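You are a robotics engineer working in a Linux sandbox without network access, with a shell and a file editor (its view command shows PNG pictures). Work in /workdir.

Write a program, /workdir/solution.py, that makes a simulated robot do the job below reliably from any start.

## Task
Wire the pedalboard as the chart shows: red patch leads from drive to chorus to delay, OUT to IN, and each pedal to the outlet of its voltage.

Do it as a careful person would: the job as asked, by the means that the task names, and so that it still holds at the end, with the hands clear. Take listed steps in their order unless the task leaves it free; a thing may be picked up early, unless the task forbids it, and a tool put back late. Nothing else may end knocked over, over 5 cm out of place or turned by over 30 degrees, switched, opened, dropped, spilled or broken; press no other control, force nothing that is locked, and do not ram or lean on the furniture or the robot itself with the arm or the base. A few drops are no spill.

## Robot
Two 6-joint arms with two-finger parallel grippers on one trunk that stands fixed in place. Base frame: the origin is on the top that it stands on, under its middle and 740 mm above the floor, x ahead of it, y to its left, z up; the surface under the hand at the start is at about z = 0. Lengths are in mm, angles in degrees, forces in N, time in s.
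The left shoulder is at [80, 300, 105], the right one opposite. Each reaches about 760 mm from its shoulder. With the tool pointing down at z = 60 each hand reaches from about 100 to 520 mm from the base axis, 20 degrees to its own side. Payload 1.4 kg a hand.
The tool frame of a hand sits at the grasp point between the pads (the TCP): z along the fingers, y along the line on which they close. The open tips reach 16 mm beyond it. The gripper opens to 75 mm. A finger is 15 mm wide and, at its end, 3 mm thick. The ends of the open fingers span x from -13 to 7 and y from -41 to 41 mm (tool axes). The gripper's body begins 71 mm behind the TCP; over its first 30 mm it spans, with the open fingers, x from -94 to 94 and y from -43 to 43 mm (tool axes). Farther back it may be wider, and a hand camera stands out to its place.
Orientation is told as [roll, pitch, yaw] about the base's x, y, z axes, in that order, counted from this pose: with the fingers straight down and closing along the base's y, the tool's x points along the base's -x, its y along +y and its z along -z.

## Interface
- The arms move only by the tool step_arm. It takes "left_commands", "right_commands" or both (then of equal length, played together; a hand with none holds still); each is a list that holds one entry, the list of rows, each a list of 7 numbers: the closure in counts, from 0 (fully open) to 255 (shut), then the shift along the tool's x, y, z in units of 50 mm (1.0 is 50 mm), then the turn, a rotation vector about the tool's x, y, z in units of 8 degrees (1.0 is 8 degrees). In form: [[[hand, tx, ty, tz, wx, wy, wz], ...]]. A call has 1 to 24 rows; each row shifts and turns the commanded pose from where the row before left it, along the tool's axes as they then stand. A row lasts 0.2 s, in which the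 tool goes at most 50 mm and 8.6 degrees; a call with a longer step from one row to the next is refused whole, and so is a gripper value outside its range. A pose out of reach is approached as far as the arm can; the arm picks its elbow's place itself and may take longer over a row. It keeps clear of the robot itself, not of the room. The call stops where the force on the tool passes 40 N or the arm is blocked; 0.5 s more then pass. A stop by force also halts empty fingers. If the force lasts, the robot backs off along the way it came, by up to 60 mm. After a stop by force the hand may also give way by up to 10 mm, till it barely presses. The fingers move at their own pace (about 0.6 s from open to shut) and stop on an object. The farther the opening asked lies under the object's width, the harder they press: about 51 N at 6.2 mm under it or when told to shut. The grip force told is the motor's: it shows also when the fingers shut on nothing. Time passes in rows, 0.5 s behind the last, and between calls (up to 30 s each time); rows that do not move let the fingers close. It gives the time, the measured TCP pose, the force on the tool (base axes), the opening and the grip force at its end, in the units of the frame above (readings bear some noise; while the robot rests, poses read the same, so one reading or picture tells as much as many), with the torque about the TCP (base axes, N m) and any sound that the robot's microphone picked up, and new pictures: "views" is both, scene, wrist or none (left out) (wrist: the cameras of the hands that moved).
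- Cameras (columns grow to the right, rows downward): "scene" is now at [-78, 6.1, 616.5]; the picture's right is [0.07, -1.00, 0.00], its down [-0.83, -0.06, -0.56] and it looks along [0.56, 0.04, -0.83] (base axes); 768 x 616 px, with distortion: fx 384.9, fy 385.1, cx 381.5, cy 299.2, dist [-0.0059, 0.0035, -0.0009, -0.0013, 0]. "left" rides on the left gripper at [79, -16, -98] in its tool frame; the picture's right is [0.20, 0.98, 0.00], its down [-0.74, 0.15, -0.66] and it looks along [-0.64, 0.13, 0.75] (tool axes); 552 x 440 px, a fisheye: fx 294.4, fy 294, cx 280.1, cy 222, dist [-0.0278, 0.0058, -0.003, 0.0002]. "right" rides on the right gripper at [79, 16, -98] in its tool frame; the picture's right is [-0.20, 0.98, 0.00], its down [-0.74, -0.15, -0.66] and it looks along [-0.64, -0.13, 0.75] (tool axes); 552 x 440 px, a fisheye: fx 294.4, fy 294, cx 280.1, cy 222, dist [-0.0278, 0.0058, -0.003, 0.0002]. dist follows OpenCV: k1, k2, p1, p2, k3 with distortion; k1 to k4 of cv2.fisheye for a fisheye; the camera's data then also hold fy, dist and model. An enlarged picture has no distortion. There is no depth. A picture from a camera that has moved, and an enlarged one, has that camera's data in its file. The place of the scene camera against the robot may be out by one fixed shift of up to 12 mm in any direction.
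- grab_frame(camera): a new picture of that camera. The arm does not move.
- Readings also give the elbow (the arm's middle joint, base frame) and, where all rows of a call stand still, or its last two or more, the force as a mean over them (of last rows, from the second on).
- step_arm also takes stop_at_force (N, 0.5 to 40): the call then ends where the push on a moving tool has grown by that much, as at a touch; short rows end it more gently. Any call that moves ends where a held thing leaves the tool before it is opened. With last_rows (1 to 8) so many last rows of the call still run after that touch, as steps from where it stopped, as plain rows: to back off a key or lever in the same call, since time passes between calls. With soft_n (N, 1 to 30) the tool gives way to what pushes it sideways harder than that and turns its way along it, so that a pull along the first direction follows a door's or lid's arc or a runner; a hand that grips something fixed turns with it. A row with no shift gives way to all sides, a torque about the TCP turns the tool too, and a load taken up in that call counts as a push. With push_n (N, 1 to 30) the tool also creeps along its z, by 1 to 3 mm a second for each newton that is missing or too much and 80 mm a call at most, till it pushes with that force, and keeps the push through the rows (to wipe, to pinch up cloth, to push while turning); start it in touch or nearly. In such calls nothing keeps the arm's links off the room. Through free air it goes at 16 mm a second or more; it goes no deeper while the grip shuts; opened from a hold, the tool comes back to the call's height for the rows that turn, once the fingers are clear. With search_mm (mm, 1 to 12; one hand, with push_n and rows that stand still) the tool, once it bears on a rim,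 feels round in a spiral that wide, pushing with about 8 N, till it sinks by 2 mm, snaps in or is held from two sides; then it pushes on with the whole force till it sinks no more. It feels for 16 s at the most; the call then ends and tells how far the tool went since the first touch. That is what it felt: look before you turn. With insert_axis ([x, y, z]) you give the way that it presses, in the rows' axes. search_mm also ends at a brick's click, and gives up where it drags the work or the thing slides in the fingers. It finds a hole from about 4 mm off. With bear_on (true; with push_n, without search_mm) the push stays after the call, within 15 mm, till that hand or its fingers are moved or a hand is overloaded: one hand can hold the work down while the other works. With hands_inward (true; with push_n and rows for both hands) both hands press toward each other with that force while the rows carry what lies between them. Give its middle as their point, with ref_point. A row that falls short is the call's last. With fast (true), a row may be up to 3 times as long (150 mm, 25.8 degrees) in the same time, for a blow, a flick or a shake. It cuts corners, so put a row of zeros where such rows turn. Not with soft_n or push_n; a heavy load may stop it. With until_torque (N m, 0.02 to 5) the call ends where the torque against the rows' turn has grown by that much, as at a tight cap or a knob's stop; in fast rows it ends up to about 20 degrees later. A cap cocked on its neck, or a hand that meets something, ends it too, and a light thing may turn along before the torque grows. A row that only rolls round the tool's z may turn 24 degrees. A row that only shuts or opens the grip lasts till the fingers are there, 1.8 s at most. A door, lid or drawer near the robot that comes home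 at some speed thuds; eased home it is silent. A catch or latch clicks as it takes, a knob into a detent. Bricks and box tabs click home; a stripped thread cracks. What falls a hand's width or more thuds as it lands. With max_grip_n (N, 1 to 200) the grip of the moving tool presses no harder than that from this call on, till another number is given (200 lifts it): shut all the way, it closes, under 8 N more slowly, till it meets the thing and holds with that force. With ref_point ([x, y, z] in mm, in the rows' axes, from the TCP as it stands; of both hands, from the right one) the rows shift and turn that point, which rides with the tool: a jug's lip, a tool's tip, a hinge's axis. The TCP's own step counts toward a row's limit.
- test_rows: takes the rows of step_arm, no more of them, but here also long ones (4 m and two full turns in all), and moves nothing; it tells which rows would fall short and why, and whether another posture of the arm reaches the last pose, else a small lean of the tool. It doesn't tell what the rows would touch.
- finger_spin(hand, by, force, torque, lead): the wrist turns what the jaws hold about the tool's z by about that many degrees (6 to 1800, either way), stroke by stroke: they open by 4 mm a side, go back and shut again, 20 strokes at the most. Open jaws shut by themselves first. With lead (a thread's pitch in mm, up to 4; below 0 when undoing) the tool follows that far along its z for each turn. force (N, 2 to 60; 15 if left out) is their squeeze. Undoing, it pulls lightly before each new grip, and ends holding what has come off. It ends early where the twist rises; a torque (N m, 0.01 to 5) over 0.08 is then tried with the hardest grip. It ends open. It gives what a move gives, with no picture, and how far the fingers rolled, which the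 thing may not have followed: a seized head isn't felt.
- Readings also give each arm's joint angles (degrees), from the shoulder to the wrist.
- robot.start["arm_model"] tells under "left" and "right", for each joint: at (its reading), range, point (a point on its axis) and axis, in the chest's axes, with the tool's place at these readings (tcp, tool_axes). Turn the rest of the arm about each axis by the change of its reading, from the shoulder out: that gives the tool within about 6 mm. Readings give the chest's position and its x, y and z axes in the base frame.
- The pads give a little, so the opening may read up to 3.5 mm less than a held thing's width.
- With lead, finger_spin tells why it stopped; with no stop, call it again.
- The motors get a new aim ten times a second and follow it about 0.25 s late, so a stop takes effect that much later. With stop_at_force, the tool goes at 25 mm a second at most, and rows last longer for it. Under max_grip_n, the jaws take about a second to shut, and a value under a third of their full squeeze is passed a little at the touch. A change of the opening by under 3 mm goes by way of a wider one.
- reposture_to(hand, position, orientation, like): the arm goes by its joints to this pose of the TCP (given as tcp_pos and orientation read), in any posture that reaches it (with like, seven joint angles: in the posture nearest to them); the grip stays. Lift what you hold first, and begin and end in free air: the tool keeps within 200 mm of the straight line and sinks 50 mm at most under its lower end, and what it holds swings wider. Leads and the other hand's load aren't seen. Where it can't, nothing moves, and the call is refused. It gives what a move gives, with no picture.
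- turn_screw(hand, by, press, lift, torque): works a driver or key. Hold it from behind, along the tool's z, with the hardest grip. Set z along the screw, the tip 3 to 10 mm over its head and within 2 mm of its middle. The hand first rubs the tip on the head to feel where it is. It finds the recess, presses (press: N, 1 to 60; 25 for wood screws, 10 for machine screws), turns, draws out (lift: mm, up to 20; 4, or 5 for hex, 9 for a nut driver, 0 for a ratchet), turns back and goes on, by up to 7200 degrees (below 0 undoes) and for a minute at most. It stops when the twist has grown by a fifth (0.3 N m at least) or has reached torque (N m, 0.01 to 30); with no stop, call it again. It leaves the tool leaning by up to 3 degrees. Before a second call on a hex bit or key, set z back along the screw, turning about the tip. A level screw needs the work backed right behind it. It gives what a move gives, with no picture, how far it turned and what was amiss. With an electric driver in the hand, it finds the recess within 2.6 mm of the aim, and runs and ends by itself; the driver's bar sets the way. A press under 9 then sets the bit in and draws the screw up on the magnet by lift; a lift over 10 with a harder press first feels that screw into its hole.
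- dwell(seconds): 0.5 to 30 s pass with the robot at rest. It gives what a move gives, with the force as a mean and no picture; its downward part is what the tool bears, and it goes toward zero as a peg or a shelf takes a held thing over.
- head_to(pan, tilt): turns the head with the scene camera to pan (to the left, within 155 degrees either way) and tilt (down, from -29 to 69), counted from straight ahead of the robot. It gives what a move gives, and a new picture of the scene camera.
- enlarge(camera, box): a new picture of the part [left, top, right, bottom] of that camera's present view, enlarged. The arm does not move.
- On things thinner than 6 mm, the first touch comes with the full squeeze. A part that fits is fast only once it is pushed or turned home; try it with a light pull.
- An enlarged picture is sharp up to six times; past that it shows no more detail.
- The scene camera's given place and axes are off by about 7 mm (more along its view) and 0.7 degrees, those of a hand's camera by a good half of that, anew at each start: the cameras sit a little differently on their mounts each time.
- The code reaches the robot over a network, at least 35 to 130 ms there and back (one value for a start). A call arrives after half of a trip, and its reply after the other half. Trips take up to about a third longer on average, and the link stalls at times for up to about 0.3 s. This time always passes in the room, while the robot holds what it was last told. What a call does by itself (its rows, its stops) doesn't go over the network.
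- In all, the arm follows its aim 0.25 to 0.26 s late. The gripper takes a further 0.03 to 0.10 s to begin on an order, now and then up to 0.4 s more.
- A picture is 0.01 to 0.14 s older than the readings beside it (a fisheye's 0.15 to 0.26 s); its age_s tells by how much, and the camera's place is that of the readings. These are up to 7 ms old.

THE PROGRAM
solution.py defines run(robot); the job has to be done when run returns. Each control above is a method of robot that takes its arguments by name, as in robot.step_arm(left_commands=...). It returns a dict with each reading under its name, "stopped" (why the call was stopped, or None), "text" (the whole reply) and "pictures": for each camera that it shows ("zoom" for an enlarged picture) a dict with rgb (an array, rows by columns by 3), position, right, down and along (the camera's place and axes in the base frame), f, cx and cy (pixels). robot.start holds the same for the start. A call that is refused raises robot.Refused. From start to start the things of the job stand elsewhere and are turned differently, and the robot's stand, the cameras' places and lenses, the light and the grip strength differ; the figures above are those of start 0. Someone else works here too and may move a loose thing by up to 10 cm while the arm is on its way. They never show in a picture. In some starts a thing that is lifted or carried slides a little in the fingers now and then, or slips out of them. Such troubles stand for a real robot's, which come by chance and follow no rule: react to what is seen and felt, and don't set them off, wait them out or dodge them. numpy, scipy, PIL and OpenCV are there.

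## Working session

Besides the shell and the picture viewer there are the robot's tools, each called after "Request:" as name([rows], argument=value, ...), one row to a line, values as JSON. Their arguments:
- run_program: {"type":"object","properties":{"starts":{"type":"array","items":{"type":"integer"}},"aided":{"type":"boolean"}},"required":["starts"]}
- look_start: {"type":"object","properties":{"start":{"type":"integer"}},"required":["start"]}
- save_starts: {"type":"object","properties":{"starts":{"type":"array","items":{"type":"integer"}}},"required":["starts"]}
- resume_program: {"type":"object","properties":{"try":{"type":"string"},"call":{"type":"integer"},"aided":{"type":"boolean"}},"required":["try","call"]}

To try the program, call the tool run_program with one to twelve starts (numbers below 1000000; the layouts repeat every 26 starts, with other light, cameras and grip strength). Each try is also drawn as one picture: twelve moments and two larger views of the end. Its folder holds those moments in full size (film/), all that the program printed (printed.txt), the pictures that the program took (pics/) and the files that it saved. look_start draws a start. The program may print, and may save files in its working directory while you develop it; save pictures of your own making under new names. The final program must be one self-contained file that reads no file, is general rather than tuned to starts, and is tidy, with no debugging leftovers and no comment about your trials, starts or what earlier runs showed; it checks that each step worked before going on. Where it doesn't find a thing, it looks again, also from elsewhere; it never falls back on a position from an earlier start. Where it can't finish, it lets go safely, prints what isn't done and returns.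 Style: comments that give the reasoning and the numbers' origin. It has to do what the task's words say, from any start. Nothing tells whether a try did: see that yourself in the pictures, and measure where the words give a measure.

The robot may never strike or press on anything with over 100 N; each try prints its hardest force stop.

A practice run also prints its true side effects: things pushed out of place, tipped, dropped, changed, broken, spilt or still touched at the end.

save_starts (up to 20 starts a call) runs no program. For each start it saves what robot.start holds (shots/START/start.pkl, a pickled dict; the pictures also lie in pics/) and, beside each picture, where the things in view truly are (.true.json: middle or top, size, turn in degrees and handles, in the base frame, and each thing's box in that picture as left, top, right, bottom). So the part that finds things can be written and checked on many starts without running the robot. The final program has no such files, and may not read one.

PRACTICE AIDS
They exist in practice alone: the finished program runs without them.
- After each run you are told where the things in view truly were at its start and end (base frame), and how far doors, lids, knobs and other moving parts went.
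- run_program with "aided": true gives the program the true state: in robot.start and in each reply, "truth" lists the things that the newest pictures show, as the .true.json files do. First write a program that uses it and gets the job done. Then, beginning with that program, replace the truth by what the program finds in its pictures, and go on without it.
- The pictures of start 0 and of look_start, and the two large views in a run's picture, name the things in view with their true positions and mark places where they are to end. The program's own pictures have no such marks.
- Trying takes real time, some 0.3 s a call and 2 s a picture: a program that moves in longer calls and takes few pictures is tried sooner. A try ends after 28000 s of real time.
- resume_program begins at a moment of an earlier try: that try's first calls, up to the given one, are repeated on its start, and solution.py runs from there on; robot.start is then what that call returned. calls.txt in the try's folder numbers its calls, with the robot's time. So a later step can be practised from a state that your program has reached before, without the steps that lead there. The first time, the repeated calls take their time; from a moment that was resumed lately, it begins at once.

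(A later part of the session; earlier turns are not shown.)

```bash
cd /workdir && cat src/50_table.py src/60_bench.py
```

```text
# ---------------------------------------------------------------------------------------------
# The table from above: where plugs lie, and which cable joins which
# ---------------------------------------------------------------------------------------------
TABLE = grid([-30, -60, 4.0], Y, X, 500, 310, 1.0)        # all that the arms reach, at a cable's top
LINK = 5.0                                        # mm between the points of a traced cable


def turn_between(a, b):
    return np.abs((a - b + 180) % 360 - 180)


def apart(points, others):
    """Each point's distance to the nearest of the others."""
    return np.linalg.norm(points[:, None] - others, axis=-1).min(1)


def ramp(value, none, full):
    return np.clip((value - none) / (full - none), 0, 1)


def disc(size):
    return cv2.getStructuringElement(cv2.MORPH_ELLIPSE, (size, size))


def cells(points):
    """Row and column of points in a map of TABLE."""
    at = np.rint(np.asarray(points)[..., :2] - TABLE[0, 0, :2]).astype(int)
    return at[..., 0].clip(0, TABLE.shape[0] - 1), at[..., 1].clip(0, TABLE.shape[1] - 1)


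def paint(image, points, width, value):
    cv2.polylines(image, [np.stack(cells(points)[::-1], -1)], False, value, int(width))


def way_of(yaw):
    a = np.radians(yaw)
    return np.stack([np.cos(a), np.sin(a)], -1)


class Lying:
    """A plug on the table, or a stack of them: the middle of its body, its heading, and how well it matched."""

    def __init__(self, kind, middle, yaw, score=1.0):
        self.kind, self.middle, self.yaw, self.score = kind, np.array(middle, float)[..., :2], yaw, score

    def at(self, s):
        """The point of its axis that lies s mm behind the tip."""
        return self.middle + (self.kind.pin + self.kind.body / 2 - np.asarray(s))[..., None] * way_of(self.yaw)

    @property
    def pose(self):
        return plug_pose(self.at(0) @ [X, Y] + self.kind.radius * Z, self.yaw)


# What a plug looks like from above. Each test names a map, a range behind the tip, some distances
# from the axis (mm), whether the map is high (1) or low (0) there, and how much of the match is
# lost where the worse and the better side fail it. A power plug is known by its outline if it lies
# alone, or by its bright pin, which shows unless it points away from the camera.
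BLACK_BODY = [("solid", (12, 34), (0, 2, 3.8), 1, 1, 0), ("solid", (12, 16), (3.5,), 1, 0.5, 0),
              ("solid", (30, 34), (3.5,), 1, 0.4, 0), ("black", (38, 54), (0,), 1, 0.6, 0),
              ("hidden", (12, 34), (0,), 0, 1, 0)]
LOOKS = {
    BARREL: [BLACK_BODY + [("solid", (-8, 2), (0, 3), 0, 0.7, 0), ("solid", (-2, 4), (5.5,), 0, 0.3, 0.3),
                           ("solid", (12, 34), (9,), 0, 0.3, 0.4), ("solid", (41, 51), (6,), 0, 0.3, 0.3)],
             BLACK_BODY + [("metal", (3, 7), (0,), 1, 0.7, 0), ("solid", (1, 7), (0,), 0, 0.6, 0),
                           ("metal", (1, 7), (7,), 0, 0.1, 0.6), ("solid", (12, 34), (8,), 0, 0.04, 0.2),
                           ("solid", (39, 49), (5.5,), 0, 0.04, 0.1), ("solid", (1, 7), (5,), 0, 0.04, 0.1)]],
    PATCH: [[("red", (66, 84), (0, 1.5), 1, 0.6, 0), ("red", (66, 72), (2.7,), 1, 0.4, 0),
             ("red", (66, 80), (6.5,), 0, 0.15, 0.3), ("red", (4, 60), (0, 3), 0, 1, 0), ("solid", (34, 60), (0, 3), 0, 0.6, 0),
             ("hidden", (20, 60), (0,), 0, 0.6, 0), ("edge", (32, 62), (7,), 1, 0.3, 0.4),
             ("edge", (2, 28), (3.1,), 1, 0.3, 0.4)]]}


class Overhead:
    """Maps of the table's plane, put together from pictures; the earlier ones are the sharper."""

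    def __init__(self, views):
        rgb = np.zeros(TABLE.shape, np.float32)
        for view in views[::-1]:
            part = view.sample(TABLE)
            rgb = np.where(np.isnan(part), rgb, part)
        self.rgb = rgb = rgb + 3
        # The bare table is what has the prevailing hue. All else is judged against its local colour.
        tint = np.log(cv2.blur(rgb, (3, 3)) / np.median(rgb[rgb[..., 0] > 3][::7], 0))
        bare = ((np.ptp(tint, axis=-1) < 0.3) & (np.abs(tint[..., 0]) < 0.6)).astype(np.float32)
        table = ((cv2.blur(rgb * bare[..., None], (61, 61)) + 0.01 * rgb[bare > 0][::7].mean(0))
                 / (cv2.blur(bare, (61, 61))[..., None] + 0.01))
        ratio, hue = rgb / table, np.array([2, 0, -1], np.float32)
        warmth = (rgb @ hue) / (table @ hue)      # about 0.15 on black, grey highlights included, and 0.6 in shadows
        self.maps = {"black": ramp(warmth, 0.62, 0.42),
                     "solid": cv2.morphologyEx(ramp(warmth, 0.5, 0.32), cv2.MORPH_CLOSE, disc(3)),
                     "metal": cv2.dilate(ramp(ratio[..., 2], 0.6, 0.95) * ramp(ratio[..., 2] / ratio[..., 0], 1.05, 1.3), disc(3)),
                     "red": ramp(ratio[..., 0] / ratio[..., 1], 1.45, 1.95) * (ratio[..., 0] > 0.25),
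                     "hidden": cv2.dilate(cv2.erode(1 - bare, disc(39)), disc(55)) * (1 - bare)}    # board, robot, unseen
        self.eye = views[0].pose.p
        corners = self.shows_at(np.array(list(itertools.product(*np.transpose(BOARD)))))
        self.board = cv2.fillConvexPoly(0 * bare, cv2.convexHull(np.stack(cells(corners)[::-1], -1)), 1) > 0
        self.maps["hidden"][self.board] = 1
        shade = cv2.GaussianBlur(np.log(rgb.mean(-1)), (0, 0), 0.6)
        self.slope = np.dstack(np.gradient(shade))
        self.claimed = np.zeros_like(bare)        # cables that are accounted for

    def shows_at(self, points):
        """Where points above the table show in the maps."""
        return self.eye + (points - self.eye) * (self.eye[2] - TABLE[0, 0, 2]) / (self.eye[2] - points[..., 2:])

    def match(self, kind, middles, yaws):
        """How well plugs with these middles and headings agree with the maps, from 0 to 1."""
        ahead, aside = way_of(yaws)[:, None], way_of(yaws + 90)[:, None]

        def passes(name, span, offsets, high, worse, better):
            s, t = (a.reshape(-1, 1) for a in np.meshgrid(np.arange(span[0], span[1] + 1, 2.0), offsets))
            axis = middles[:, None] + (kind.pin + kind.body / 2 - s) * ahead
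            at = cells([axis + t * aside, axis - t * aside])
            if name == "edge":
                value = np.abs((self.slope[at] * aside).sum(-1))
                value = np.minimum((value / (value + 0.04)).mean(-1) / 0.75, 1)
            else:
                value = self.maps[name][at].mean(-1)
            return 1 - np.array([better, worse]) @ np.sort(np.abs(high - value), 0)
        return np.max([np.prod([passes(*test) for test in look], 0) for look in LOOKS[kind]], 0)

    def plugs(self, kind, least=0.5):
        """All that looks like a plug of this kind."""
        free = self.maps["hidden"] == 0
        if kind is BARREL:                        # its body is thicker than a cable
            seeds = (cv2.erode(self.maps["solid"], disc(7)) > 0.5) & free
        else:                                     # its boot is red, 22 mm behind the body's middle
            seeds = (cv2.erode(self.maps["red"], disc(3)) > 0.5) & free
        seeds = TABLE[::2, ::2, :2][seeds[::2, ::2]]
        if not len(seeds):
            return []
        yaws = np.tile(np.arange(-180, 180, 8.0), len(seeds))
        middles = np.repeat(seeds, 45, 0) + (kind is PATCH) * 22 * way_of(yaws)
        scores = np.concatenate([self.match(kind, middles[k:k + 20000], yaws[k:k + 20000])
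                                 for k in range(0, len(yaws), 20000)])
        rng, found = np.random.default_rng(0), []
        while scores.max() > least - 0.25 and len(found) < 14:
            best = np.r_[middles[scores.argmax()], yaws[scores.argmax()]]
            scores[np.linalg.norm(middles - best[:2], axis=1) < 9] = 0
            for spread in (1.0, 0.6, 0.4):
                tries = best + spread * rng.normal(0, [2, 2, 4], (300, 3))
                fit = self.match(kind, tries[:, :2], tries[:, 2])
                best = tries[np.argsort(-fit)[:12]].mean(0)
            lean = (self.shows_at(np.r_[best[:2], kind.radius]) - best)[:2]       # its axis is above a cable's top
            found.append(Lying(kind, best[:2] - lean, best[2], fit.max()))
        return [plug for plug in found if plug.score > least]

    def traces(self, kind, start, ends):
        """Follow the cable from one plug's boot by a beam search. For each of the other plugs: the
        cost of the best smooth line of a cable's length that ends there, and that line. Last comes
        the best line with no set end, as far as the cable shows."""
        cable = np.minimum(cv2.GaussianBlur(self.maps["red" if kind is PATCH else "black"], (0, 0), 1.0) / 0.85, 1)
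        missing = np.where(self.maps["hidden"] > 0, 0.45 - 0.2 * cable, np.maximum(1 - cable, 0.25 * self.claimed))
        bends = np.array([-24, -17, -11, -6, -2.5, 0, 2.5, 6, 11, 17, 24])
        offsets = np.repeat(np.arange(-2, 3.0), 5)[:, None] * way_of(start.yaw + 90)
        at, yaw = start.at(kind.length) + offsets, start.yaw + 180 + np.tile(np.arange(-10, 11.0, 5), 5)
        bend, cost, history = np.zeros(25), np.zeros(25), [(at, np.zeros(25, int))]

        def line_to(index, steps):
            line = []
            for points, parents in history[steps::-1]:
                line.append(points[index])
                index = parents[index]
            return np.array(line[::-1])

        results = [(np.inf, None)] * len(ends)
        for n in range(1, int(1.15 * kind.cable / LINK)):
            parent, change = np.repeat(np.arange(len(at)), len(bends)), np.tile(bends, len(at))
            yaw = yaw[parent] + change
            stride = LINK * way_of(yaw)
            at = at[parent] + stride
            cost = (cost[parent] + (missing[cells(at)] + missing[cells(at - stride / 2)]) / 2
                    + (change / 40) ** 2 + ((change - bend[parent]) / 40) ** 2)
            order = np.argsort(cost)
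            state = np.rint(np.c_[at / 2, yaw % 360 / 8][order]) @ [1e6, 1e3, 1]
            keep = order[np.sort(np.unique(state, return_index=True)[1])[:700]]
            at, yaw, bend, cost = at[keep], yaw[keep], change[keep], cost[keep]
            history.append((at, parent[keep]))
            short = abs(n * LINK / kind.cable - 1)
            for k, end in enumerate(ends if short < 0.2 else []):
                total = (cost + (np.linalg.norm(at - end.at(kind.length), axis=1) / 4) ** 2
                         + (turn_between(yaw, end.yaw) / 25) ** 2 + (short / 0.06) ** 2)
                if total.min() < results[k][0]:
                    results[k] = total.min(), line_to(total.argmin(), n)
        line = line_to(0, int(0.95 * kind.cable / LINK))
        shown = np.cumsum(0.2 - missing[cells(line)])
        return results + [(np.inf, line[:shown.argmax() + 1])]


class End:
    """One plug of a lead: in a socket, or else where it was last seen lying."""

    def __init__(self, kind):
        self.kind, self.mate, self.socket, self.seen, self.cable = kind, None, None, None, None
        self.places, self.stirred = [], False     # where it lay or should have got to; has it been touched since?
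        self.home = False                         # is it known to sit all the way in its socket?
        self.tried = []                           # the moves made with it so far

    def unplug(self):
        self.places, self.stirred = [Lying(self.kind, SOCKETS[self.socket] - 70 * X, 0.0)], True
        self.socket, self.home = None, False


def distinct(plugs):
    """The best first; of two that share a body or a boot, only the better."""
    kept = []
    for plug in sorted(plugs, key=lambda p: -p.score):
        own = plug.at(np.linspace(plug.kind.pin + 6, plug.kind.length, 9))
        if all(np.sort(apart(own, p.at(np.arange(0, p.kind.length + 20, 2.0))))[2] > 5.5 for p in kept):
            kept.append(plug)
    return kept


def identify(overhead, ends, plugged, closer=()):
    """Tell which of the plugs in sight is which end, by the cables that join them and by where
    the ends were before. `plugged` maps the ends that are in sockets to how they show from above.
    closer: maps from the hand cameras, which may show more plugs."""
    kind, free = ends[0].kind, [end for end in ends if end not in plugged]
    found = [p for p in distinct([p for maps in (overhead, *closer) for p in maps.plugs(kind)])
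             if all(np.linalg.norm(p.middle - q.middle) > 14 or turn_between(p.yaw, q.yaw) > 20
                    for q in plugged.values())][:len(free) + 2]
    for end in ends[::2]:                         # the cables of finished connections lead to no loose plug
        if end in plugged and end.mate in plugged:
            cost, line = overhead.traces(kind, plugged[end], [plugged[end.mate]])[0]
            if cost < 20:
                paint(overhead.claimed, line, 4, 1)
    anchors = [end.mate for end in free if end.mate in plugged]
    n, starts = len(found), found + [plugged[end] for end in anchors]
    traces = [overhead.traces(kind, start, starts) for start in starts]
    untraced = 14.0                               # clear traces cost 2 to 6; a hidden cable tells nothing
    joined = np.array([[t[0] for t in row[:-1]] for row in traces]).reshape(len(starts), len(starts))
    joined = np.pad(np.minimum(np.minimum(joined, joined.T), untraced), (0, 1), constant_values=untraced)
    for i, j in np.ndindex(n, n):                 # at a pinch, the two plugs of a lead lie close
        joined[i, j] += min(np.linalg.norm(found[i].middle - found[j].middle) / 30, 3.5)
    # Try every way to share out the plugs; -1 stands for an end that isn't in sight.
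    ways = np.array([way for way in itertools.product(range(-1, n), repeat=len(free))
                     if len(set(way) - {-1}) == len(way) - way.count(-1)])
    cost = np.zeros(len(ways))
    for k, end in enumerate(free):
        own = [20 * max(0.88 - p.score, 0) for p in found]
        for i, p in enumerate(found if end.places else []):
            moved = min(np.linalg.norm(p.middle - q.middle) + turn_between(p.yaw, q.yaw) / 4 for q in end.places)
            own[i] += min(moved / 5, 1.5 if end.stirred else 4) + moved / 70
        cost += np.array(own + [9.0])[ways[:, k]]
        if end.mate in plugged:
            cost += joined[ways[:, k], n + anchors.index(end.mate)]
        else:
            cost += joined[ways[:, k], ways[:, free.index(end.mate)]] / 2
    index = dict(zip(free, ways[cost.argmin()]))
    index.update({end: n + k for k, end in enumerate(anchors)})
    for end, i in index.items():
        j = index[end.mate]
        end.seen, end.cable = starts[i] if i >= 0 else None, None
        if i >= 0:
            end.places, end.stirred = [end.seen], False
            options = [(untraced, traces[i][-1][1], 1)] + [(*traces[i][j], 1), (*traces[j][i], -1)] * int(j >= 0)
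            _, line, way = min(options, key=lambda option: option[0])
            end.cable = line[::way]


# ---------------------------------------------------------------------------------------------
# The bench: what is known of the scene, and how it is kept up to date
# ---------------------------------------------------------------------------------------------
def hand_points(opening):
    """Points on the outside of the fingers, the gripper's body, its camera and the wrist (tool axes)."""
    points = [(x, side * (opening / 2 + out), CORNER[2] - up)
              for up in (0, 7, 15, 25, 40, 60) for side in (-1, 1) for out in (0, 3 + 0.4 * up)
              for x in np.linspace(-1 - 0.75 * up, 6 + 0.3 * up, 4)]
    points += itertools.product((-94, -60, -25, 10), (-48, 0, 48), (-71, -130))
    points += itertools.product((71, 105), (-33, 0, 33), (-88, -122))
    return np.array(points, float)


class Bench:
    def __init__(self, robot):
        self.robot = robot
        self.left, self.right = self.arms = [Arm(robot, side) for side in ("left", "right")]
        self.left.other, self.right.other = self.right, self.left
        self.ends = [End(kind) for kind in [PATCH] * 4 + [BARREL] * 6]
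        for k, end in enumerate(self.ends):
            end.mate = self.ends[k ^ 1]
        self.scene = self.views = self.overhead = None
        self.labels = []
        self.misses = []                          # where fingers have come down in vain

    @property
    def filled(self):
        return {end.socket: end for end in self.ends if end.socket}

    @property
    def marks(self):
        return [mark for mark in HOLES if mark.socket not in self.filled] + self.labels

    def enlarge_table(self, wide):
        """Three-fold enlargements of the table: left and right in front of the board, and beside it."""
        return [enlarged(self.robot, "scene", wide, wide.pixels(np.array([x, y, 0.0])), np.array([256, 205]))
                for x, y in ((-130, 130), (-130, -280), (110, -370))]

    def find_frame(self):
        """Find the board for the first time, turning the head if it has to. Returns the pictures."""
        for pan, tilt in ((0, 56), (15, 52), (-15, 52), (0, 45)):
            wide = View(self.robot.head_to(pan=pan, tilt=tilt)["pictures"]["scene"])
            board = find_board(wide)
            if board is None:
                continue
            wide.pose = board.inv() @ wide.told
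            coarse_register(wide, [12, 12, 12, 0.8, 0.8, 0.8])
            views = self.enlarge_table(wide)
            if len(register(views[:2], self.marks, [10, 10, 10, 0.5, 0.5, 0.5], (8, 3))) < 6:
                continue
            wide.pose = views[2].pose = views[0].pose
            self.labels = print_marks(views[:2])
            base = wide.pose @ wide.told.inv()    # the robot stands on the same table, so it is level
            board = base.inv()
            for arm in self.arms:
                arm.base = Pose(turn(heading(board.R[:, 0]) * Z), board.p * [1, 1, 0]).inv()
            self.scene = wide
            return views
        raise Setback("the pedalboard isn't in sight")

    def follow_frame(self):
        """The head stands still, so what its pictures show to have changed is the board's slide
        over the table. The frame goes with the board. Returns the pictures, None if it is lost."""
        wide = View(self.robot.grab_frame(camera="scene")["pictures"]["scene"])
        wide.pose = before = self.scene.pose
        flat = [15, 15, 0.01, 0.001, 0.001, 3]
        for search in (False, True):
            if search:
                wide.pose = self.left.base.inv() @ before
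                board = find_board(wide)
                if board is None:
                    return None
                wide.pose = board.inv() @ wide.pose
                coarse_register(wide, [20, 20, 0.01, 0.001, 0.001, 2])
            views = self.enlarge_table(wide)
            if len(register(views[:2], self.marks, flat, (8, 3))) >= 8:
                wide.pose = views[2].pose = views[0].pose
                for arm in self.arms:
                    arm.base = wide.pose @ before.inv() @ arm.base
                self.scene = wide
                return views
        return None

    def look_down(self, place):
        """A map of the table round a place, from a hand camera 230 mm above it. None if none gets there."""
        options = [(arm, tool_pose([*(place + 30 * way_of(yaw)), 130], yaw)) for arm in self.arms for yaw in range(-90, 91, 30)]
        options = [(arm, tool) for arm, tool in options if arm.slack(tool) > 6 and self.room(tool, OPEN) > 15]
        if not options:
            return None
        arm, tool = max(options, key=lambda option: option[0].slack(option[1]))
        arm.move(tool, speed=48, rest=2)
        view = arm.zoom(place @ [X, Y] + 70 * np.array([X, -X, Y, -Y]))
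        arm.park()
        return Overhead([view])

    def look(self, closer_at=()):
        """Take the arms out of the way, and find the board and all loose plugs."""
        closer = [maps for maps in map(self.look_down, closer_at) if maps]
        for arm in self.arms:
            arm.park()
        views = (self.scene and self.follow_frame()) or self.find_frame()
        self.overhead, self.views = Overhead(views + [self.scene]), views
        for hole, view in itertools.product(HOLES, views[:2]):    # a plug can be pulled out again by its cable
            if hole.socket in self.filled and hole.find(view, 2.5, tones(view)[0]) is not None:
                print("SETBACK came out", hole.socket)
                self.filled[hole.socket].unplug()
        for kind in (PATCH, BARREL):
            ends = [end for end in self.ends if end.kind is kind]
            if not all(end.socket for end in ends):
                identify(self.overhead, ends, {end: self.projected(end) for end in ends if end.socket}, closer)

    def projected(self, end):
        """Where a plug in a socket shows in the table's plane."""
        kind = end.kind
        boot = self.overhead.shows_at(SOCKETS[end.socket] + (kind.home - kind.length) * X)
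        return Lying(kind, boot + (kind.body / 2 + 10) * X, 0.0)

    def depths(self):
        """How deep each plug sits in its socket, by six-fold enlargements; None where it doesn't show clearly."""
        depths, no_hand = {}, Pose(p=-1000 * Z)
        for name, (y, *_) in BOXES.items():
            ends = [end for socket, end in self.filled.items() if socket[0] == name]
            if ends:
                view = enlarged(self.robot, "scene", self.scene, self.scene.pixels([-20, y, SOCKET_Z]), np.array([128, 103]))
                register([view], self.marks, [0.5, 0.5, 0.5, 0.05, 0.05, 0.05], (2.5,))
            for end in ends:
                home = Pose(p=SOCKETS[end.socket] + MOUTH + end.kind.home * X)
                plug, strength = fit_plug(view, end.kind, home, [5, 0.5, 0.5, 1, 1], no_hand, 0)
                print("   depth", end.socket, round(strength, 2), plug.minus(home))
                depths[end] = plug.p[0] if strength > 0.25 else None
        return depths

    def sight(self, arm, rough=False):
        """The tool's true pose by the marks that its camera sees; None if they aren't found.
        rough: the arm's model may still be centimetres off, so begin with the boxes' colours."""
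        view = arm.view()
        believed = view.pose
        if rough:
            coarse_register(view, [15, 15, 15, 3, 3, 3])
        found = register([view], self.marks, [5, 5, 5, 2, 2, 2] if rough else [3, 3, 3, 1, 1, 1], (12, 6, 2.5))
        print("   sight", arm.side, len(found), view.pose.minus(believed))
        if len(found) < (8 if rough else 3) or sum(not mark.socket for _, mark, _ in found) < 2:
            return None                           # holes alone could be taken for their neighbours
        return view.pose @ arm.mount.inv()

    def find_fingertips(self, arm):
        """The fingers are what stays dark in pictures from several places over the table; their
        tips show where the camera truly sits."""
        out = 1 if arm is self.left else -1
        arm.opening, brightest = 70, 0
        for k, (x, y) in enumerate(((235, 160), (215, 120), (245, 90), (225, 50), (250, 130), (225, 190), (210, 80))):
            go(arm, arm.base @ tool_pose([x, y * out, 90], -45 * out), speed=48, rest=2)
            tips = arm.zoom(arm.pose([CORNER + 40 * Y, CORNER - 40 * Y]))
            tips.rgb = brightest = np.maximum(brightest, tips.rgb)
            tips.pose = arm.mount
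            shift = fingertip_shift(tips, arm.gap)
            print("   tips", shift)
            if k >= 2 and shift is not None:
                arm.mount = arm.mount.shifted(-shift)
                return
        raise Setback(f"the {arm.side} camera doesn't show the fingertips clearly")

    def calibrate(self, arm):
        """Look at the board from several postures, to learn the arm's errors."""
        self.find_fingertips(arm)
        out = 1 if arm is self.left else -1
        middle = BOXES["chorus" if arm is self.left else "delay"][0]
        for x, aside, z, yaw, pitch in ((-170, 70, 90, 10, 5), (-110, 120, 100, -25, 20), (-100, 30, 110, 0, 20),
                                        (-140, -20, 130, 15, 25), (-190, 110, 90, -10, 0), (-130, 60, 90, -15, 15)):
            tool = tool_pose([x, middle + aside * out, z], yaw * out, pitch)
            if len(arm.sights) < 3 and arm.slack(tool) > 3:
                go(arm, tool, speed=48, rest=2)
                tool = self.sight(arm, rough=not arm.sights)
                if tool is not None:
                    arm.learn(tool @ arm.mount)
        print("   errors", arm.errors)
        if len(arm.sights) < 2:
            raise Setback(f"the {arm.side} camera doesn't find the board")

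    def obstacles(self):
        """Boxes (low corner, high corner) that the hands must keep out of."""
        boxes = [BOARD,
                 ((175, -220, 0), (400, 220, 320)),               # the chart behind it
                 ((-900, -900, 0), (900, -590, 900))]             # the wall on its right
        for name, (y, half, depth, top, _) in BOXES.items():
            boxes.append(((0, y - half, 0), (depth, y + half, top)))
            if name in PEDALS:                    # knobs and switch
                boxes.append(((22, y - half, 0), (depth, y + half, top + 22)))
        for socket, end in self.filled.items():
            y, r = SOCKETS[socket][1], end.kind.radius
            boxes.append(((end.kind.home - end.kind.length, y - r, 0), (0, y + r, SOCKET_Z + r)))
            if end.kind is PATCH:                 # its stiff cable stands out before it bends
                boxes.append(((-70, y - 2, 0), (0, y + 2, SOCKET_Z)))
        return np.array(boxes, float)

    def room(self, tool, opening):
        """The least distance between the hand in this pose and an obstacle."""
        points, boxes = tool(hand_points(opening))[:, None], self.obstacles()
        gaps = np.maximum(np.maximum(boxes[:, 0] - points, points - boxes[:, 1]), 0)
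        return np.linalg.norm(gaps, axis=-1).min()
```

```bash
cd /workdir && cat src/70_hand.py
```

```text
# ---------------------------------------------------------------------------------------------
# What a hand does with a plug or a cable
# ---------------------------------------------------------------------------------------------
HOVER = 24.0                                      # fingertips over the table for a close look: 10 above a plug
CARRY = 70.0                                      # a carried plug's height: the fingers clear plugged ones by 17
LIFT = 50.0                                       # the least by which an arm must be able to rise from a grip
FLEX = 0.3                                        # mm that the readings run ahead for each newton of push
LIGHT, FIRM = 14, 200                             # grips (N)
FINGER = 22.5                                     # a finger leaning 20 degrees meets a box this far ahead of CORNER


def fingers_at(point, yaw, pitch):
    """The tool's pose with its fingertips' corners at this point."""
    return tool_pose(point, yaw, pitch) @ Pose(p=-CORNER)


def grip_on(kind, s, pitch, reverse=False):
    """A lying plug's pose in tool axes, with the fingertips on the table s mm behind its tip."""
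    return fingers_at(np.zeros(3), 180 * reverse, pitch).inv() @ plug_pose([s, 0, kind.radius], 0)


def opening_for(radius):
    return 2 * radius + 10                        # 5 mm a side: twice the error after a close look


def raised(pose, z):
    return Pose(pose.R, pose.p * [1, 1, 0] + z * Z)


def above(arm, tool, z):
    """The pose raised to this height, or as far as the arm reaches there."""
    return next((raised(tool, h) for h in np.arange(z, tool.p[2], -10) if arm.slack(raised(tool, h)) > 1), tool)


def go(arm, *goals, **options):
    """A move through free air."""
    stopped = arm.move(*goals, **options)
    miss = goals[-1].minus(arm.pose)
    if stopped and (stopped != "out of reach" or np.linalg.norm(miss[:3]) > 8):
        raise Setback(f"the {arm.side} arm was stopped ({stopped})")
    if np.linalg.norm(miss[:3]) > 20 or np.linalg.norm(miss[3:]) > 8:
        arm.move(arm.pose, free=False)            # give way, or it would spring off once it lets go
        raise Setback(f"the {arm.side} arm was held back")


def come_over(arm, tool):
    """Bring the empty hand to just above a pose, from well above the knobs."""
    go(arm, above(arm, tool, 125), tool.shifted(HOVER * Z), speed=45, rest=2)


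def come_down(arm, tool):
    """Lower the open fingers to a pose on the table. Returns whether they got there, rather than
    onto a plug. Aimed 1 mm into the table, the soft joints rest them on it with a few newtons."""
    for height in (HOVER - 5, HOVER - 8, -1):
        if arm.creep(tool.shifted(height * Z)):
            raise Setback(f"the {arm.side} arm was stopped on its way down")
        print("   down", height, arm.pose.minus(tool.shifted(height * Z)), arm.force)
    return arm.pose.p[2] - tool.p[2] < 5.5


def check_hold(arm, radius):
    """The pads give, so the opening reads up to 3 mm under the width of what they hold."""
    if not -3.2 < arm.gap - 2 * radius < 0.5:
        raise Setback(f"the {arm.side} hand holds {arm.gap:.1f} mm instead of {2 * radius:.1f}")


def close_lightly(arm, radius):
    """Close on something round, and make sure that it is that and no more. The full squeeze would
    press a cable into the pads, so the fingers are only asked to go 2.2 mm under its width."""
    arm.holding = True
    arm.grip(2 * radius - 2.2, max_grip_n=LIGHT)
    print("   light", arm.gap, arm.reply[arm.side + "_finger_force"])
    if not -1.2 < arm.gap - 2 * radius < 1.0:
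        raise Setback(f"the {arm.side} hand feels {arm.gap:.1f} mm instead of {2 * radius:.1f}")


def grasp(arm, kind):
    close_lightly(arm, kind.radius)
    arm.grip(0, max_grip_n=FIRM)
    check_hold(arm, kind.radius)


def close_look(arm, kind, guess, sigma, wider=None):
    """The plug's pose in an enlarged picture of the hand camera. Clear outlines score over 0.5.
    wider: the spread for a second search, as a plug that rests on cables can lie askew."""
    view = arm.zoom(guess([0 * X, -kind.length * X]))
    plug, strength = fit_plug(view, kind, guess, sigma, arm.pose, arm.gap)
    if wider and strength < 0.45:
        other, better = fit_plug(view, kind, guess, wider, arm.pose, arm.gap)
        print("   wider", round(strength, 2), round(better, 2))
        if better > max(0.4, strength + 0.08):
            plug, strength = other, better
    print("   fit", round(strength, 2), guess.R.T @ (plug(-kind.back * X) - guess(-kind.back * X)), guess.R.T @ plug.minus(guess)[3:])
    note("fit", view=view.pose, kind=kind.name, guess=guess, plug=plug, tool=arm.pose, gap=arm.gap, sigma=sigma)
    if strength < 0.3:
        raise Setback(f"the {kind.name} plug isn't where it should be")
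    return plug


def find_cable(arm, kind, tool):
    """How far to the side of the fingertips' place a cable lies. Red and black are both dark in
    green; the best line of a cable's width counts, the nearer the better."""
    centre, step, r = tool(CORNER) + kind.cable_radius * Z, 0.4, kind.cable_radius
    view = arm.zoom(centre + np.outer([-20, 20], tool.R[:, 1]))
    offsets, best = np.arange(-40, 41) * step, (0.35, None)
    for angle in range(-24, 25, 8):
        aside = about(Z, angle) @ tool.R[:, 1]
        green = np.nan_to_num(view.sample(grid(centre, aside, np.cross(Z, aside), 16, 7, step))[..., 1])
        dark = ramp(green / (np.percentile(green, 80) + 1), 0.75, 0.45).mean(0)
        band = np.convolve(dark, np.abs(offsets) < r, "same") * step / (2 * r)
        flanks = np.interp(offsets + np.array([[-2 * r - 1], [2 * r + 1]]), offsets, band)
        score = band - 0.3 * flanks.sum(0) - (offsets / 22) ** 2 - (angle / 80) ** 2
        if score.max() > best[0]:
            best = score.max(), offsets[score.argmax()] * aside
    print("   cable at", best)
    if best[1] is None:
        raise Setback(f"the {kind.name} cable isn't where it should be")
    return best[1]


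def let_go(arm):
    """Open just enough and rise straight up."""
    arm.grip(min(arm.gap + 9, OPEN) if arm.holding else arm.opening)
    arm.holding = False
    tool = arm.pose
    arm.move(above(arm, tool, tool.p[2] + 20), above(arm, tool, max(tool.p[2] + 25, 120)), speed=30, rest=0)


def tilted(kind, plug, rise):
    """A plug's pose, turned about its middle to point this many degrees upwards."""
    ahead = (kind.pin + kind.body / 2) * X
    R = about(Z, heading(plug.R[:, 0])) @ about(Y, -rise)
    return Pose(R, plug(-ahead) + R @ ahead)


def pick(bench, arm, end, held, height):
    """Take a lying plug and lift it to a height. Its cable may hold its tail up, and the hand then
    leans with it as far as it can. Returns its pose in tool axes, as near to `held` as that allows."""
    kind, plug = end.kind, end.seen.pose
    come_over(arm, plug @ held.inv())
    for again in (True, False):
        plug = close_look(arm, kind, plug, [5, 5, 2.5, 2, 6], [8, 8, 6, 10, 16])
        rise = np.degrees(np.arcsin(plug.R[2, 0]))
        rise *= abs(rise) > 7                     # less is the fit's own error
        plug = tilted(kind, plug, rise)
        tools = [tilted(kind, plug, share * rise) @ held.inv() for share in (1, 0.7, 0.4, 0)]
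        tool = next((t for t in tools if arm.slack(t) > 2 and bench.room(t, arm.opening) > 1), tools[-1])
        end.stirred = end.mate.stirred = True
        if rise:
            print("   tilted", rise, tool.minus(tools[0]))
            go(arm, tool.shifted((HOVER + 5) * Z), speed=15)
        if come_down(arm, tool) or not again:
            break
        go(arm, arm.pose.shifted(15 * Z), tool.shifted(HOVER * Z), speed=15, rest=2)
    grasp(arm, kind)
    # Near the board it may lie under the deck or a plugged plug, so draw it out low first.
    x, y, _ = plug([0 * X, -kind.length * X]).T
    out = tool.shifted([-max(0, x.max() + 48) * (np.abs(y).min() < BOARD[1][1] and x.min() < 0), 0, 5])
    go(arm, tool.shifted(3 * Z), out, above(arm, out, tool.p[2] + height), speed=22, rest=0)
    print("   gap", arm.gap)
    check_hold(arm, kind.radius)
    return tool.inv() @ plug


def lay(arm, end, held, spot, via=()):
    """Put the held plug down at a spot, without a drop."""
    tool = spot.pose @ held.inv()
    go(arm, *[plug @ held.inv() for plug in via], tool.shifted(LIFT * Z), speed=30, rest=0)
    check_hold(arm, end.kind.radius)
    end.places.append(spot)
    arm.move(tool.shifted(10 * Z), tool, speed=15, free=False)
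    let_go(arm)


def tow(arm, end, tool, goal):
    """Pinch a lead's cable and draw it low over the table, so that the plug follows from under
    whatever lies on it. 15 mm clears other cables and plugs."""
    come_over(arm, tool)
    tool = tool.shifted(find_cable(arm, end.kind, tool))
    end.stirred = end.mate.stirred = True
    come_down(arm, tool.shifted(-0.5 * Z))
    close_lightly(arm, end.kind.cable_radius)
    go(arm, tool.shifted(15 * Z), goal.shifted((15 + tool(CORNER)[2]) * Z), goal.shifted(3 * Z), speed=16, free=False)
    print("   towed", arm.gap, arm.pose.minus(goal), arm.force)
    let_go(arm)


class Plugging:
    """A plug in the hand on its way into a socket, steered by the hand camera."""

    def __init__(self, bench, arm, end, socket, held):
        self.bench, self.arm, self.end, self.socket, self.held = bench, arm, end, socket, held
        self.kind, self.mouth = end.kind, Pose(p=SOCKETS[socket] + MOUTH)
        self.error = np.zeros(6)                  # the plug's true pose against the arm's model of it
        self.misjudged = np.zeros(3)              # where the camera shows the plug, against where it is

    def tool_at(self, depth, aside=np.zeros(3)):
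        return self.mouth.shifted(depth * X + aside).nudged(-self.error) @ self.held.inv()

    def felt(self):
        """The tip's place against the socket's mouth, by the readings."""
        return (self.arm.pose @ self.held).p + self.error[:3] - self.mouth.p

    def seen(self, learn=False):
        """The same by the camera, which also brings the error up to date."""
        arm, tool = self.arm, self.bench.sight(self.arm)
        if tool is None:
            raise Setback("the hand camera doesn't find the board where it was")
        if learn and np.linalg.norm(tool.p - arm.pose.p) < 8:
            arm.learn(tool @ arm.mount)
        self.error = (tool @ self.held).shifted(-self.misjudged).minus(arm.pose @ self.held)
        print("   tip", (tool @ self.held).minus(self.mouth), arm.force, arm.gap)
        return self.felt()

    def pushing(self, depth, force, speed, aside=np.zeros(3)):
        return self.arm.rows_through(self.tool_at(depth + FLEX * force, aside), speed=speed, push=(force * X, self.held.p))

    def look_at_grip(self):
        """See how the plug really sits in the fingers."""
        arm = self.arm
        check_hold(arm, self.kind.radius)
        self.held = arm.pose.inv() @ close_look(arm, self.kind, arm.pose @ self.held, [3.5, 0.8, 2, 4, 1.5])
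        if -self.held.inv()(CORNER)[0] < self.kind.home + FINGER:
            raise Setback("the grip is too near the tip for the plug to go home")

    def approach(self, via, height):
        """Come down before the socket, once the board is seen to be still in its place."""
        arm, rise = self.arm, (height - SOCKET_Z) * Z
        depth = next((d for d in (-28, -22) if arm.room(self.tool_at(d, rise)) > 10), -16)
        go(arm, *[plug @ self.held.inv() for plug in via], self.tool_at(depth, rise), speed=30, rest=2)
        check_hold(arm, self.kind.radius)
        self.seen()
        go(arm, self.tool_at(-16), rest=2)

    def set_in(self):
        """Set the tip into the mouth; its chamfer finds the hole from 2 mm off. The push comes
        only then, as in free air the wrist would carry the tip upwards."""
        arm = self.arm
        self.look_at_grip()
        self.seen(learn=True)
        go(arm, self.tool_at(-13), self.tool_at(-9), speed=6, rest=2)
        self.seen()
        for step in range(5):
            depth = self.felt()[0]
            if depth > -3:                        # no room left to line up in
                go(arm, self.tool_at(-12), self.tool_at(-9), speed=6)
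            arm.creep(self.tool_at(max(self.felt()[0] + 1.5, -6)), 6)
            print("   before", self.felt())
            if np.linalg.norm(self.felt()[1:]) < 0.7 + 0.15 * step:
                break
        arm.creep(self.tool_at(3), 4)
        print("   touched", self.felt())
        arm.play(self.pushing(3.5, 2, 3) + arm.still(2))
        print("   entered", self.felt())

    def press(self):
        """Push till the plug snaps home. The aim sweeps ahead at a steady force, which keeps the
        wrist from bending and jamming the pin. Over 16 N the board would slide. Between the pushes
        the arm relaxes, which lets a tip on the rim slide in. Returns the depth that it gets to."""
        arm, kind, depth = self.arm, self.kind, self.felt()[0]
        self.end.socket, self.end.seen, self.end.home = self.socket, None, False
        for k, force in enumerate(kind.forces):
            stopped = arm.play(self.pushing(depth - 1, force, 4) + self.pushing(kind.home + 1, force, 2.2) + arm.still(1))
            heard = arm.heard
            print("   pushed", force, self.felt(), arm.force, arm.heard, stopped)
            arm.play(self.pushing(min(self.felt()[0] - FLEX * force, kind.home), 0, 4) + arm.still(1))
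            depth = kind.home if "snap" in heard + arm.heard else self.seen()[0]
            self.end.home = depth > kind.home - 0.7
            if self.end.home or depth < (0.5, 3.5, 3.5)[k]:
                break
        return depth

    def insert(self):
        """Bring the plug from before its socket into it, and let go."""
        for _ in range(3):
            self.set_in()
            depth = self.press()
            if depth >= 3.5:
                return let_go(self.arm)
            # The tip stands on the face, so whatever depth the camera showed was its own error,
            # which lies along its line of sight.
            self.end.socket = None
            ray = self.mouth.p - (self.arm.pose @ self.arm.mount).p
            self.misjudged = self.misjudged + np.clip(depth, -2.5, 2.5) * ray / ray[0]
            print("   on the rim", depth, self.misjudged)
            go(self.arm, self.tool_at(-16), speed=8, rest=2, free=False)
        raise Setback(f"the {self.kind.name} plug doesn't enter its socket")

    def take_again(self, depth):
        """Take hold of a plug that sits part of the way in its socket."""
        arm = self.arm
        arm.opening = opening_for(self.kind.radius)
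        come_over(arm, self.tool_at(depth))
        self.seen()
        try:
            plug = close_look(arm, self.kind, self.tool_at(depth) @ self.held, [4, 1, 1, 2, 2])
        except Setback:
            self.end.unplug()
            raise
        tool = plug @ self.held.inv()
        go(arm, tool.shifted(HOVER * Z), tool, speed=12)
        grasp(arm, self.kind)
```

```bash
cd /workdir && cat src/80_plan.py
```

```text
# ---------------------------------------------------------------------------------------------
# Weighing moves. Costs are in rough units of risk: 0 is a clean move, 4 is as bad as a move more.
# ---------------------------------------------------------------------------------------------
NEVER = 1000.0
TABLE_X, TABLE_Y = TABLE[..., 0], TABLE[..., 1]


def leeway(arm, tool):
    """Degrees left to the arm's nearest joint limit, at a pose and on rising from it."""
    return np.minimum(arm.slack(tool), arm.slack(tool.shifted(LIFT * Z)))


def toll(slack):
    """What a pose costs an arm: nothing well within its joints' ranges, NEVER at their ends."""
    return np.where(slack < 4, NEVER, 2 * ramp(slack, 15, 0))


def strain(arm, tool):
    return toll(leeway(arm, tool))


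def socket_strain(arm, kind, socket, held):
    way = [[x, 0, z] for x in (kind.home + 4, -16) for z in (0, CARRY - SOCKET_Z)]
    return toll(arm.slack(Pose(p=SOCKETS[socket] + way) @ held.inv()).min())


def distances(taken):
    """From each cell to the nearest taken one; below zero within them."""
    inside, outside = (cv2.distanceTransform(m.astype(np.uint8), cv2.DIST_L2, 3) for m in (taken, ~taken))
    return outside - inside


class Move:
    """Something an arm could do with a loose end: "plug" it in, "carry" it to a spot, or "tow" it.
    tools: where the hand takes hold, and where it lets go."""

    def __init__(self, cost, what, end, arm, tools, **details):
        self.what, self.end, self.arm, self.tools = what, end, arm, tools
        self.held = self.socket = self.spot = self.opening = None
        self.cost = float(cost) + 2.0 * end.tried.count(what)      # don't go on with what doesn't help
        self.__dict__.update(details)


class Ground:
    """The table as it matters to one loose end: what else lies there, and what can be done with it.

    socket: where it is to go next, if anywhere. reserved: a map of where it must not lie."""

    def __init__(self, bench, end, socket=None, reserved=False):
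        self.bench, self.end, self.kind, self.socket = bench, end, end.kind, socket
        self.grip = grip_on(end.kind, end.kind.grips[0], 20)
        self.takers = [arm for arm in bench.arms if socket and any(
            socket_strain(arm, end.kind, socket, grip_on(end.kind, end.kind.grips[0], pitch)) < NEVER
            for pitch in (20, 30))] or bench.arms
        maps = bench.overhead.maps
        self.things = (np.maximum(maps["solid"], maps["red"]) > 0.5).astype(np.uint8)
        for other in bench.ends:
            if other.socket:                      # the map shows raised cables out of their place
                paint(self.things, SOCKETS[other.socket] - [0 * X, 1.5 * other.kind.length * X], 5, 1)
            elif other.seen:
                paint(self.things, other.seen.at(np.array([4, other.kind.back - 4])), 2 * other.kind.radius, 1)
        self.all = distances(self.things > 0)
        self.others = self.without((end, 130))
        # Besides, a plug is hard to take within 45 mm of the board or where it can't be seen.
        self.barred = (maps["hidden"] > 0) | reserved | ((TABLE_X > -30) & (np.abs(TABLE_Y) < 268))
        self.barred |= (TABLE_X < bench.left.base.p[0] + 90) | (TABLE_Y < -520)

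    def without(self, *parts):
        """The map of things without some plugs, each with a length of its cable, and their shadows."""
        things = self.things.copy()
        for end, length in parts:
            if end.seen and not end.socket:
                paint(things, end.seen.at(np.array([2, end.kind.length - 4])), 2 * end.kind.radius + 6, 0)
                paint(things, end.cable[:int(length / LINK)], 2 * end.kind.cable_radius + 5, 0)
        return cv2.morphologyEx(things, cv2.MORPH_OPEN, disc(3)) > 0

    def awkward(self, free, plugs):
        """How hard a stack of lying plugs would be to take for the socket, given a map of free distances."""
        room = free[cells(plugs.at(np.linspace(0, self.kind.length, 5)[:, None]))].min(0)
        tool = plugs.pose @ self.grip.inv()
        slack = np.max([leeway(arm, tool) for arm in self.takers], 0)
        return np.maximum(0, 28 - room) / 4 + (9 if self.socket else 4) * ramp(slack, 30, 0) ** 2

    def crowding(self, s, reverse):
        """What it costs that other things lie where the fingers come down, or across the plug."""
        plug, r = self.end.seen, self.kind.radius
        along, aside = np.meshgrid(s + (1 if reverse else -1) * np.arange(-3, 15.0), np.arange(r + 4, r + 11))
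        under = max(self.others[cells(plug.at(along) + side * aside[..., None] * way_of(plug.yaw + 90))].mean()
                    for side in (-1, 1))
        along, aside = np.meshgrid(np.arange(4, self.kind.length), [-r - 5, r + 5])
        across = self.others[cells(plug.at(along) + aside[..., None] * way_of(plug.yaw + 90))].any(1).all()
        return 16 * under + 3 * across

    def opening(self, move):
        """The fingers come down as wide apart as the neighbours allow, up to 11 mm a side."""
        towing, tool = move.what == "tow", move.tools[0]
        radius, things = (self.kind.cable_radius, self.things) if towing else (self.kind.radius, self.others)
        for opening in (2 * radius + 22, 2 * radius + 16):
            aside = np.arange(radius + 7, opening / 2 + 7)
            under = tool(list(itertools.product((-6, 0, 6, 10), np.r_[-aside, aside], CORNER[2:])))
            if not things[cells(under)].any() and self.bench.room(tool, opening) > 5:
                return opening
        return opening_for(radius)

    def missed(self, point):
        """What it costs to take hold where that has failed before."""
        return 4 * sum(np.linalg.norm(point - miss) < 15 for miss in self.bench.misses)

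    def grips(self):
        """The ways to take the plug: cost, arm, its pose in tool axes, and whether it can go into
        a socket when held so."""
        kind, plug = self.kind, self.end.seen
        for reverse, pitch in itertools.product((False, True), (20, 30, 8)):
            options = []
            for s in kind.grips:
                s -= 14 * reverse                 # the pads reach about that far ahead of their corners
                held = grip_on(kind, s, pitch, reverse)
                room = self.bench.room(plug.pose @ held.inv(), opening_for(kind.radius))
                options.append((self.crowding(s, reverse) + self.missed(plug.at(s)) + 0.2 * len(options)
                                + max(0, 5 - room) / 2 + NEVER * (room < 0.5), held))
            cost, held = min(options, key=lambda option: option[0])
            for arm in self.bench.arms:
                total = cost + abs(pitch - 20) / 12 + strain(arm, plug.pose @ held.inv()) + 20 * max(0, 0.75 - plug.score)
                if total < NEVER:
                    yield total, arm, held, pitch >= 20 and not reverse

    def reach_of_cable(self, points, length):
        """The cost of drawing a point of the lead to these places, with that much cable to its mate."""
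        mate = self.end.mate
        if not mate.socket:
            return 0.0
        span = np.linalg.norm(points - SOCKETS[mate.socket][:2] - (self.kind.home - self.kind.length) * X[:2], axis=-1)
        return 50 * np.maximum(0, (span + 20) / max(length, 1) - 0.8)

    def over_loops(self, points):
        """The cost of drawing a power lead to these places across the red loops, which would prop it up."""
        if self.kind is PATCH or not self.bench.ends[0].socket:
            return 0.0
        mate = self.end.mate
        anchor = SOCKETS[mate.socket][:2] - 60 * X[:2] if mate.socket else (mate.seen or self.end.seen).middle
        red = cv2.dilate(self.bench.overhead.maps["red"], disc(21)) > 0.5
        return 12.0 * red[cells(np.linspace(points, anchor, 40))].any(0)

    def carries(self, cost, arm, held):
        """The best spots to lay the plug with this grip."""
        kind, plug = self.kind, self.end.seen
        spots = np.array(list(itertools.product(range(-70, -300, -15), range(-440, 300, 15), range(-100, 101, 20))), float)
        middles, yaws = spots[:, :2], spots[:, 2]
        laid, swing = Lying(kind, middles, yaws), (plug.yaw - yaws + 180) % 360 - 180
        sprung = Lying(kind, middles, yaws + np.clip(0.4 * swing, -40, 40))       # let go, the cable turns it back
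        free = distances(self.others | self.barred)
        total = (np.maximum(self.awkward(free, laid), self.awkward(free, sprung))
                 + np.linalg.norm(middles - plug.middle, axis=1) / 150 + np.abs(swing) / 70
                 + self.reach_of_cable(laid.at(kind.length), kind.cable) + strain(arm, laid.pose @ held.inv())
                 + self.over_loops(laid.at(kind.length)))
        for k in np.argsort(total)[:30]:
            spot = Lying(kind, middles[k], yaws[k])
            tools = [plug.pose @ held.inv(), spot.pose @ held.inv()]
            if total[k] < NEVER and self.bench.room(tools[1], opening_for(kind.radius)) > 8:
                yield Move(cost + 3 + total[k], "carry", self.end, arm, tools, held=held, spot=spot)

    def doubts(self, line):
        """For each point of a traced cable: at how many points before it another cable runs so
        close that the trace could have changed over to it."""
        aside = unit(np.gradient(line, axis=0)) @ [[0, 1], [-1, 0]]
        offsets = np.array([-3.5, -2, 2, 3.5]) + 2 * self.kind.cable_radius * np.array([-1, -1, 1, 1])
        return np.cumsum((self.all[cells(line + offsets[:, None, None] * aside)] < 0).any(0))

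    def tows(self, with_mate=False, length=None):
        """The best ways to tow the plug by its cable. Like a trailer, the piece from the pinch to
        the plug swings into line with the pull: tan(a / 2) shrinks by e for each of its lengths.
        length: how much cable there is to the other plug, if not all of it."""
        end, kind, line = self.end, self.kind, self.end.cable
        if len(line) < 8:
            return
        doubts = 0.25 * self.doubts(line) + 6 * self.bench.overhead.claimed[cells(line)]
        free = distances(self.without((end, kind.cable), *[(end.mate, 0)] * int(with_mate)) | self.barred)
        ways, lengths = (a.ravel() for a in np.meshgrid(np.arange(0, 360, 15.0), np.arange(30, 240, 25.0)))
        pulls, options = lengths[:, None] * way_of(ways), []

        def trail(plug, pinch, arc):
            rod = pinch - plug.middle
            askew = (heading(rod) - ways + 180) % 360 - 180
            swing = np.degrees(2 * np.arctan(np.tan(np.radians(askew / 2)) * np.exp(-lengths / np.linalg.norm(rod)))) - askew
            taut = (np.abs(askew) < 80) & (np.linalg.norm(rod) > 0.7 * (arc + kind.body / 2 + 10))
            middles = np.where(taut[:, None], pinch + pulls - np.linalg.norm(rod) * way_of(heading(rod) + swing), plug.middle)
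            return taut, Lying(kind, middles, plug.yaw + swing * taut), swing

        for i in range(4, len(line) - 3, 2):
            pinch, yaw, rest = line[i], heading(line[i - 2] - line[i + 2]), (length or kind.cable) - i * LINK
            if self.all[cells(pinch)] > 1 or self.bench.overhead.maps["hidden"][cells(pinch)]:
                continue
            fingers = pinch + np.array([-10, 10])[:, None] * way_of(yaw + 90)
            taut, plugs, swing = trail(end.seen, pinch, i * LINK)
            cost = (self.awkward(free, plugs) + lengths / 150 + np.abs(swing) / 40 + i * LINK / 300 + NEVER * ~taut
                    + self.reach_of_cable(pinch + pulls, rest) + self.missed(pinch) + self.over_loops(pinch + pulls) + doubts[i]
                    + 1.5 * max(0, 7 - self.all[cells(fingers)].min())            # a neighbour could be caught
                    + (max(0, 120 - rest) / 8 if end.mate.socket else 0))         # there it hangs in the air
            if with_mate:
                mates = trail(end.mate.seen, pinch, rest)[1]
                cost += self.awkward(free, mates) + np.maximum(0, 30 - np.linalg.norm(mates.middle - plugs.middle, axis=1)) / 2
            for arm, way in itertools.product(self.bench.arms, (yaw, yaw + 180)):
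                first = strain(arm, fingers_at([*pinch, 0], way, 5))
                if first < NEVER:
                    total = cost + first + strain(arm, fingers_at(np.c_[pinch + pulls, 0 * ways], way + swing, 5))
                    options += [(total[k], arm, pinch, way, pulls[k], swing[k], plugs.middle[k], plugs.yaw[k])
                                for k in np.argsort(total)[:10] if total[k] < NEVER]
        for cost, arm, pinch, yaw, pull, swing, *spot in sorted(options, key=lambda option: option[0])[:250]:
            tools = [fingers_at([*(pinch + t * pull), 0], yaw + t * swing, 5) for t in np.linspace(0, 1, 5)]
            if all(self.bench.room(tool, opening_for(kind.cable_radius)) > 4 for tool in tools):
                yield Move(3.5 + cost, "tow", end, arm, tools, spot=Lying(kind, *spot))

    def all_carries(self):
        best = {}
        for cost, arm, held, _ in sorted(self.grips(), key=lambda grip: grip[0]):
            best.setdefault((arm, held.R[0, 0] > 0), (cost, arm, held))
        return [move for grip in best.values() for move in itertools.islice(self.carries(*grip), 3)]

    def moves(self):
        """All that is worth weighing for this end."""
        moves = []
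        for cost, arm, held, forward in self.grips() if self.socket else []:
            cost += socket_strain(arm, self.kind, self.socket, held) if forward else NEVER
            if cost < NEVER:
                moves.append(Move(cost, "plug", self.end, arm, [self.end.seen.pose @ held.inv()], held=held, socket=self.socket))
        moves = [move for move in moves if move.arm.clears(move.tools)]
        if not any(move.cost < 3.5 for move in moves):
            moves += self.all_carries() + list(itertools.islice(self.tows(), 8))
        return moves
```

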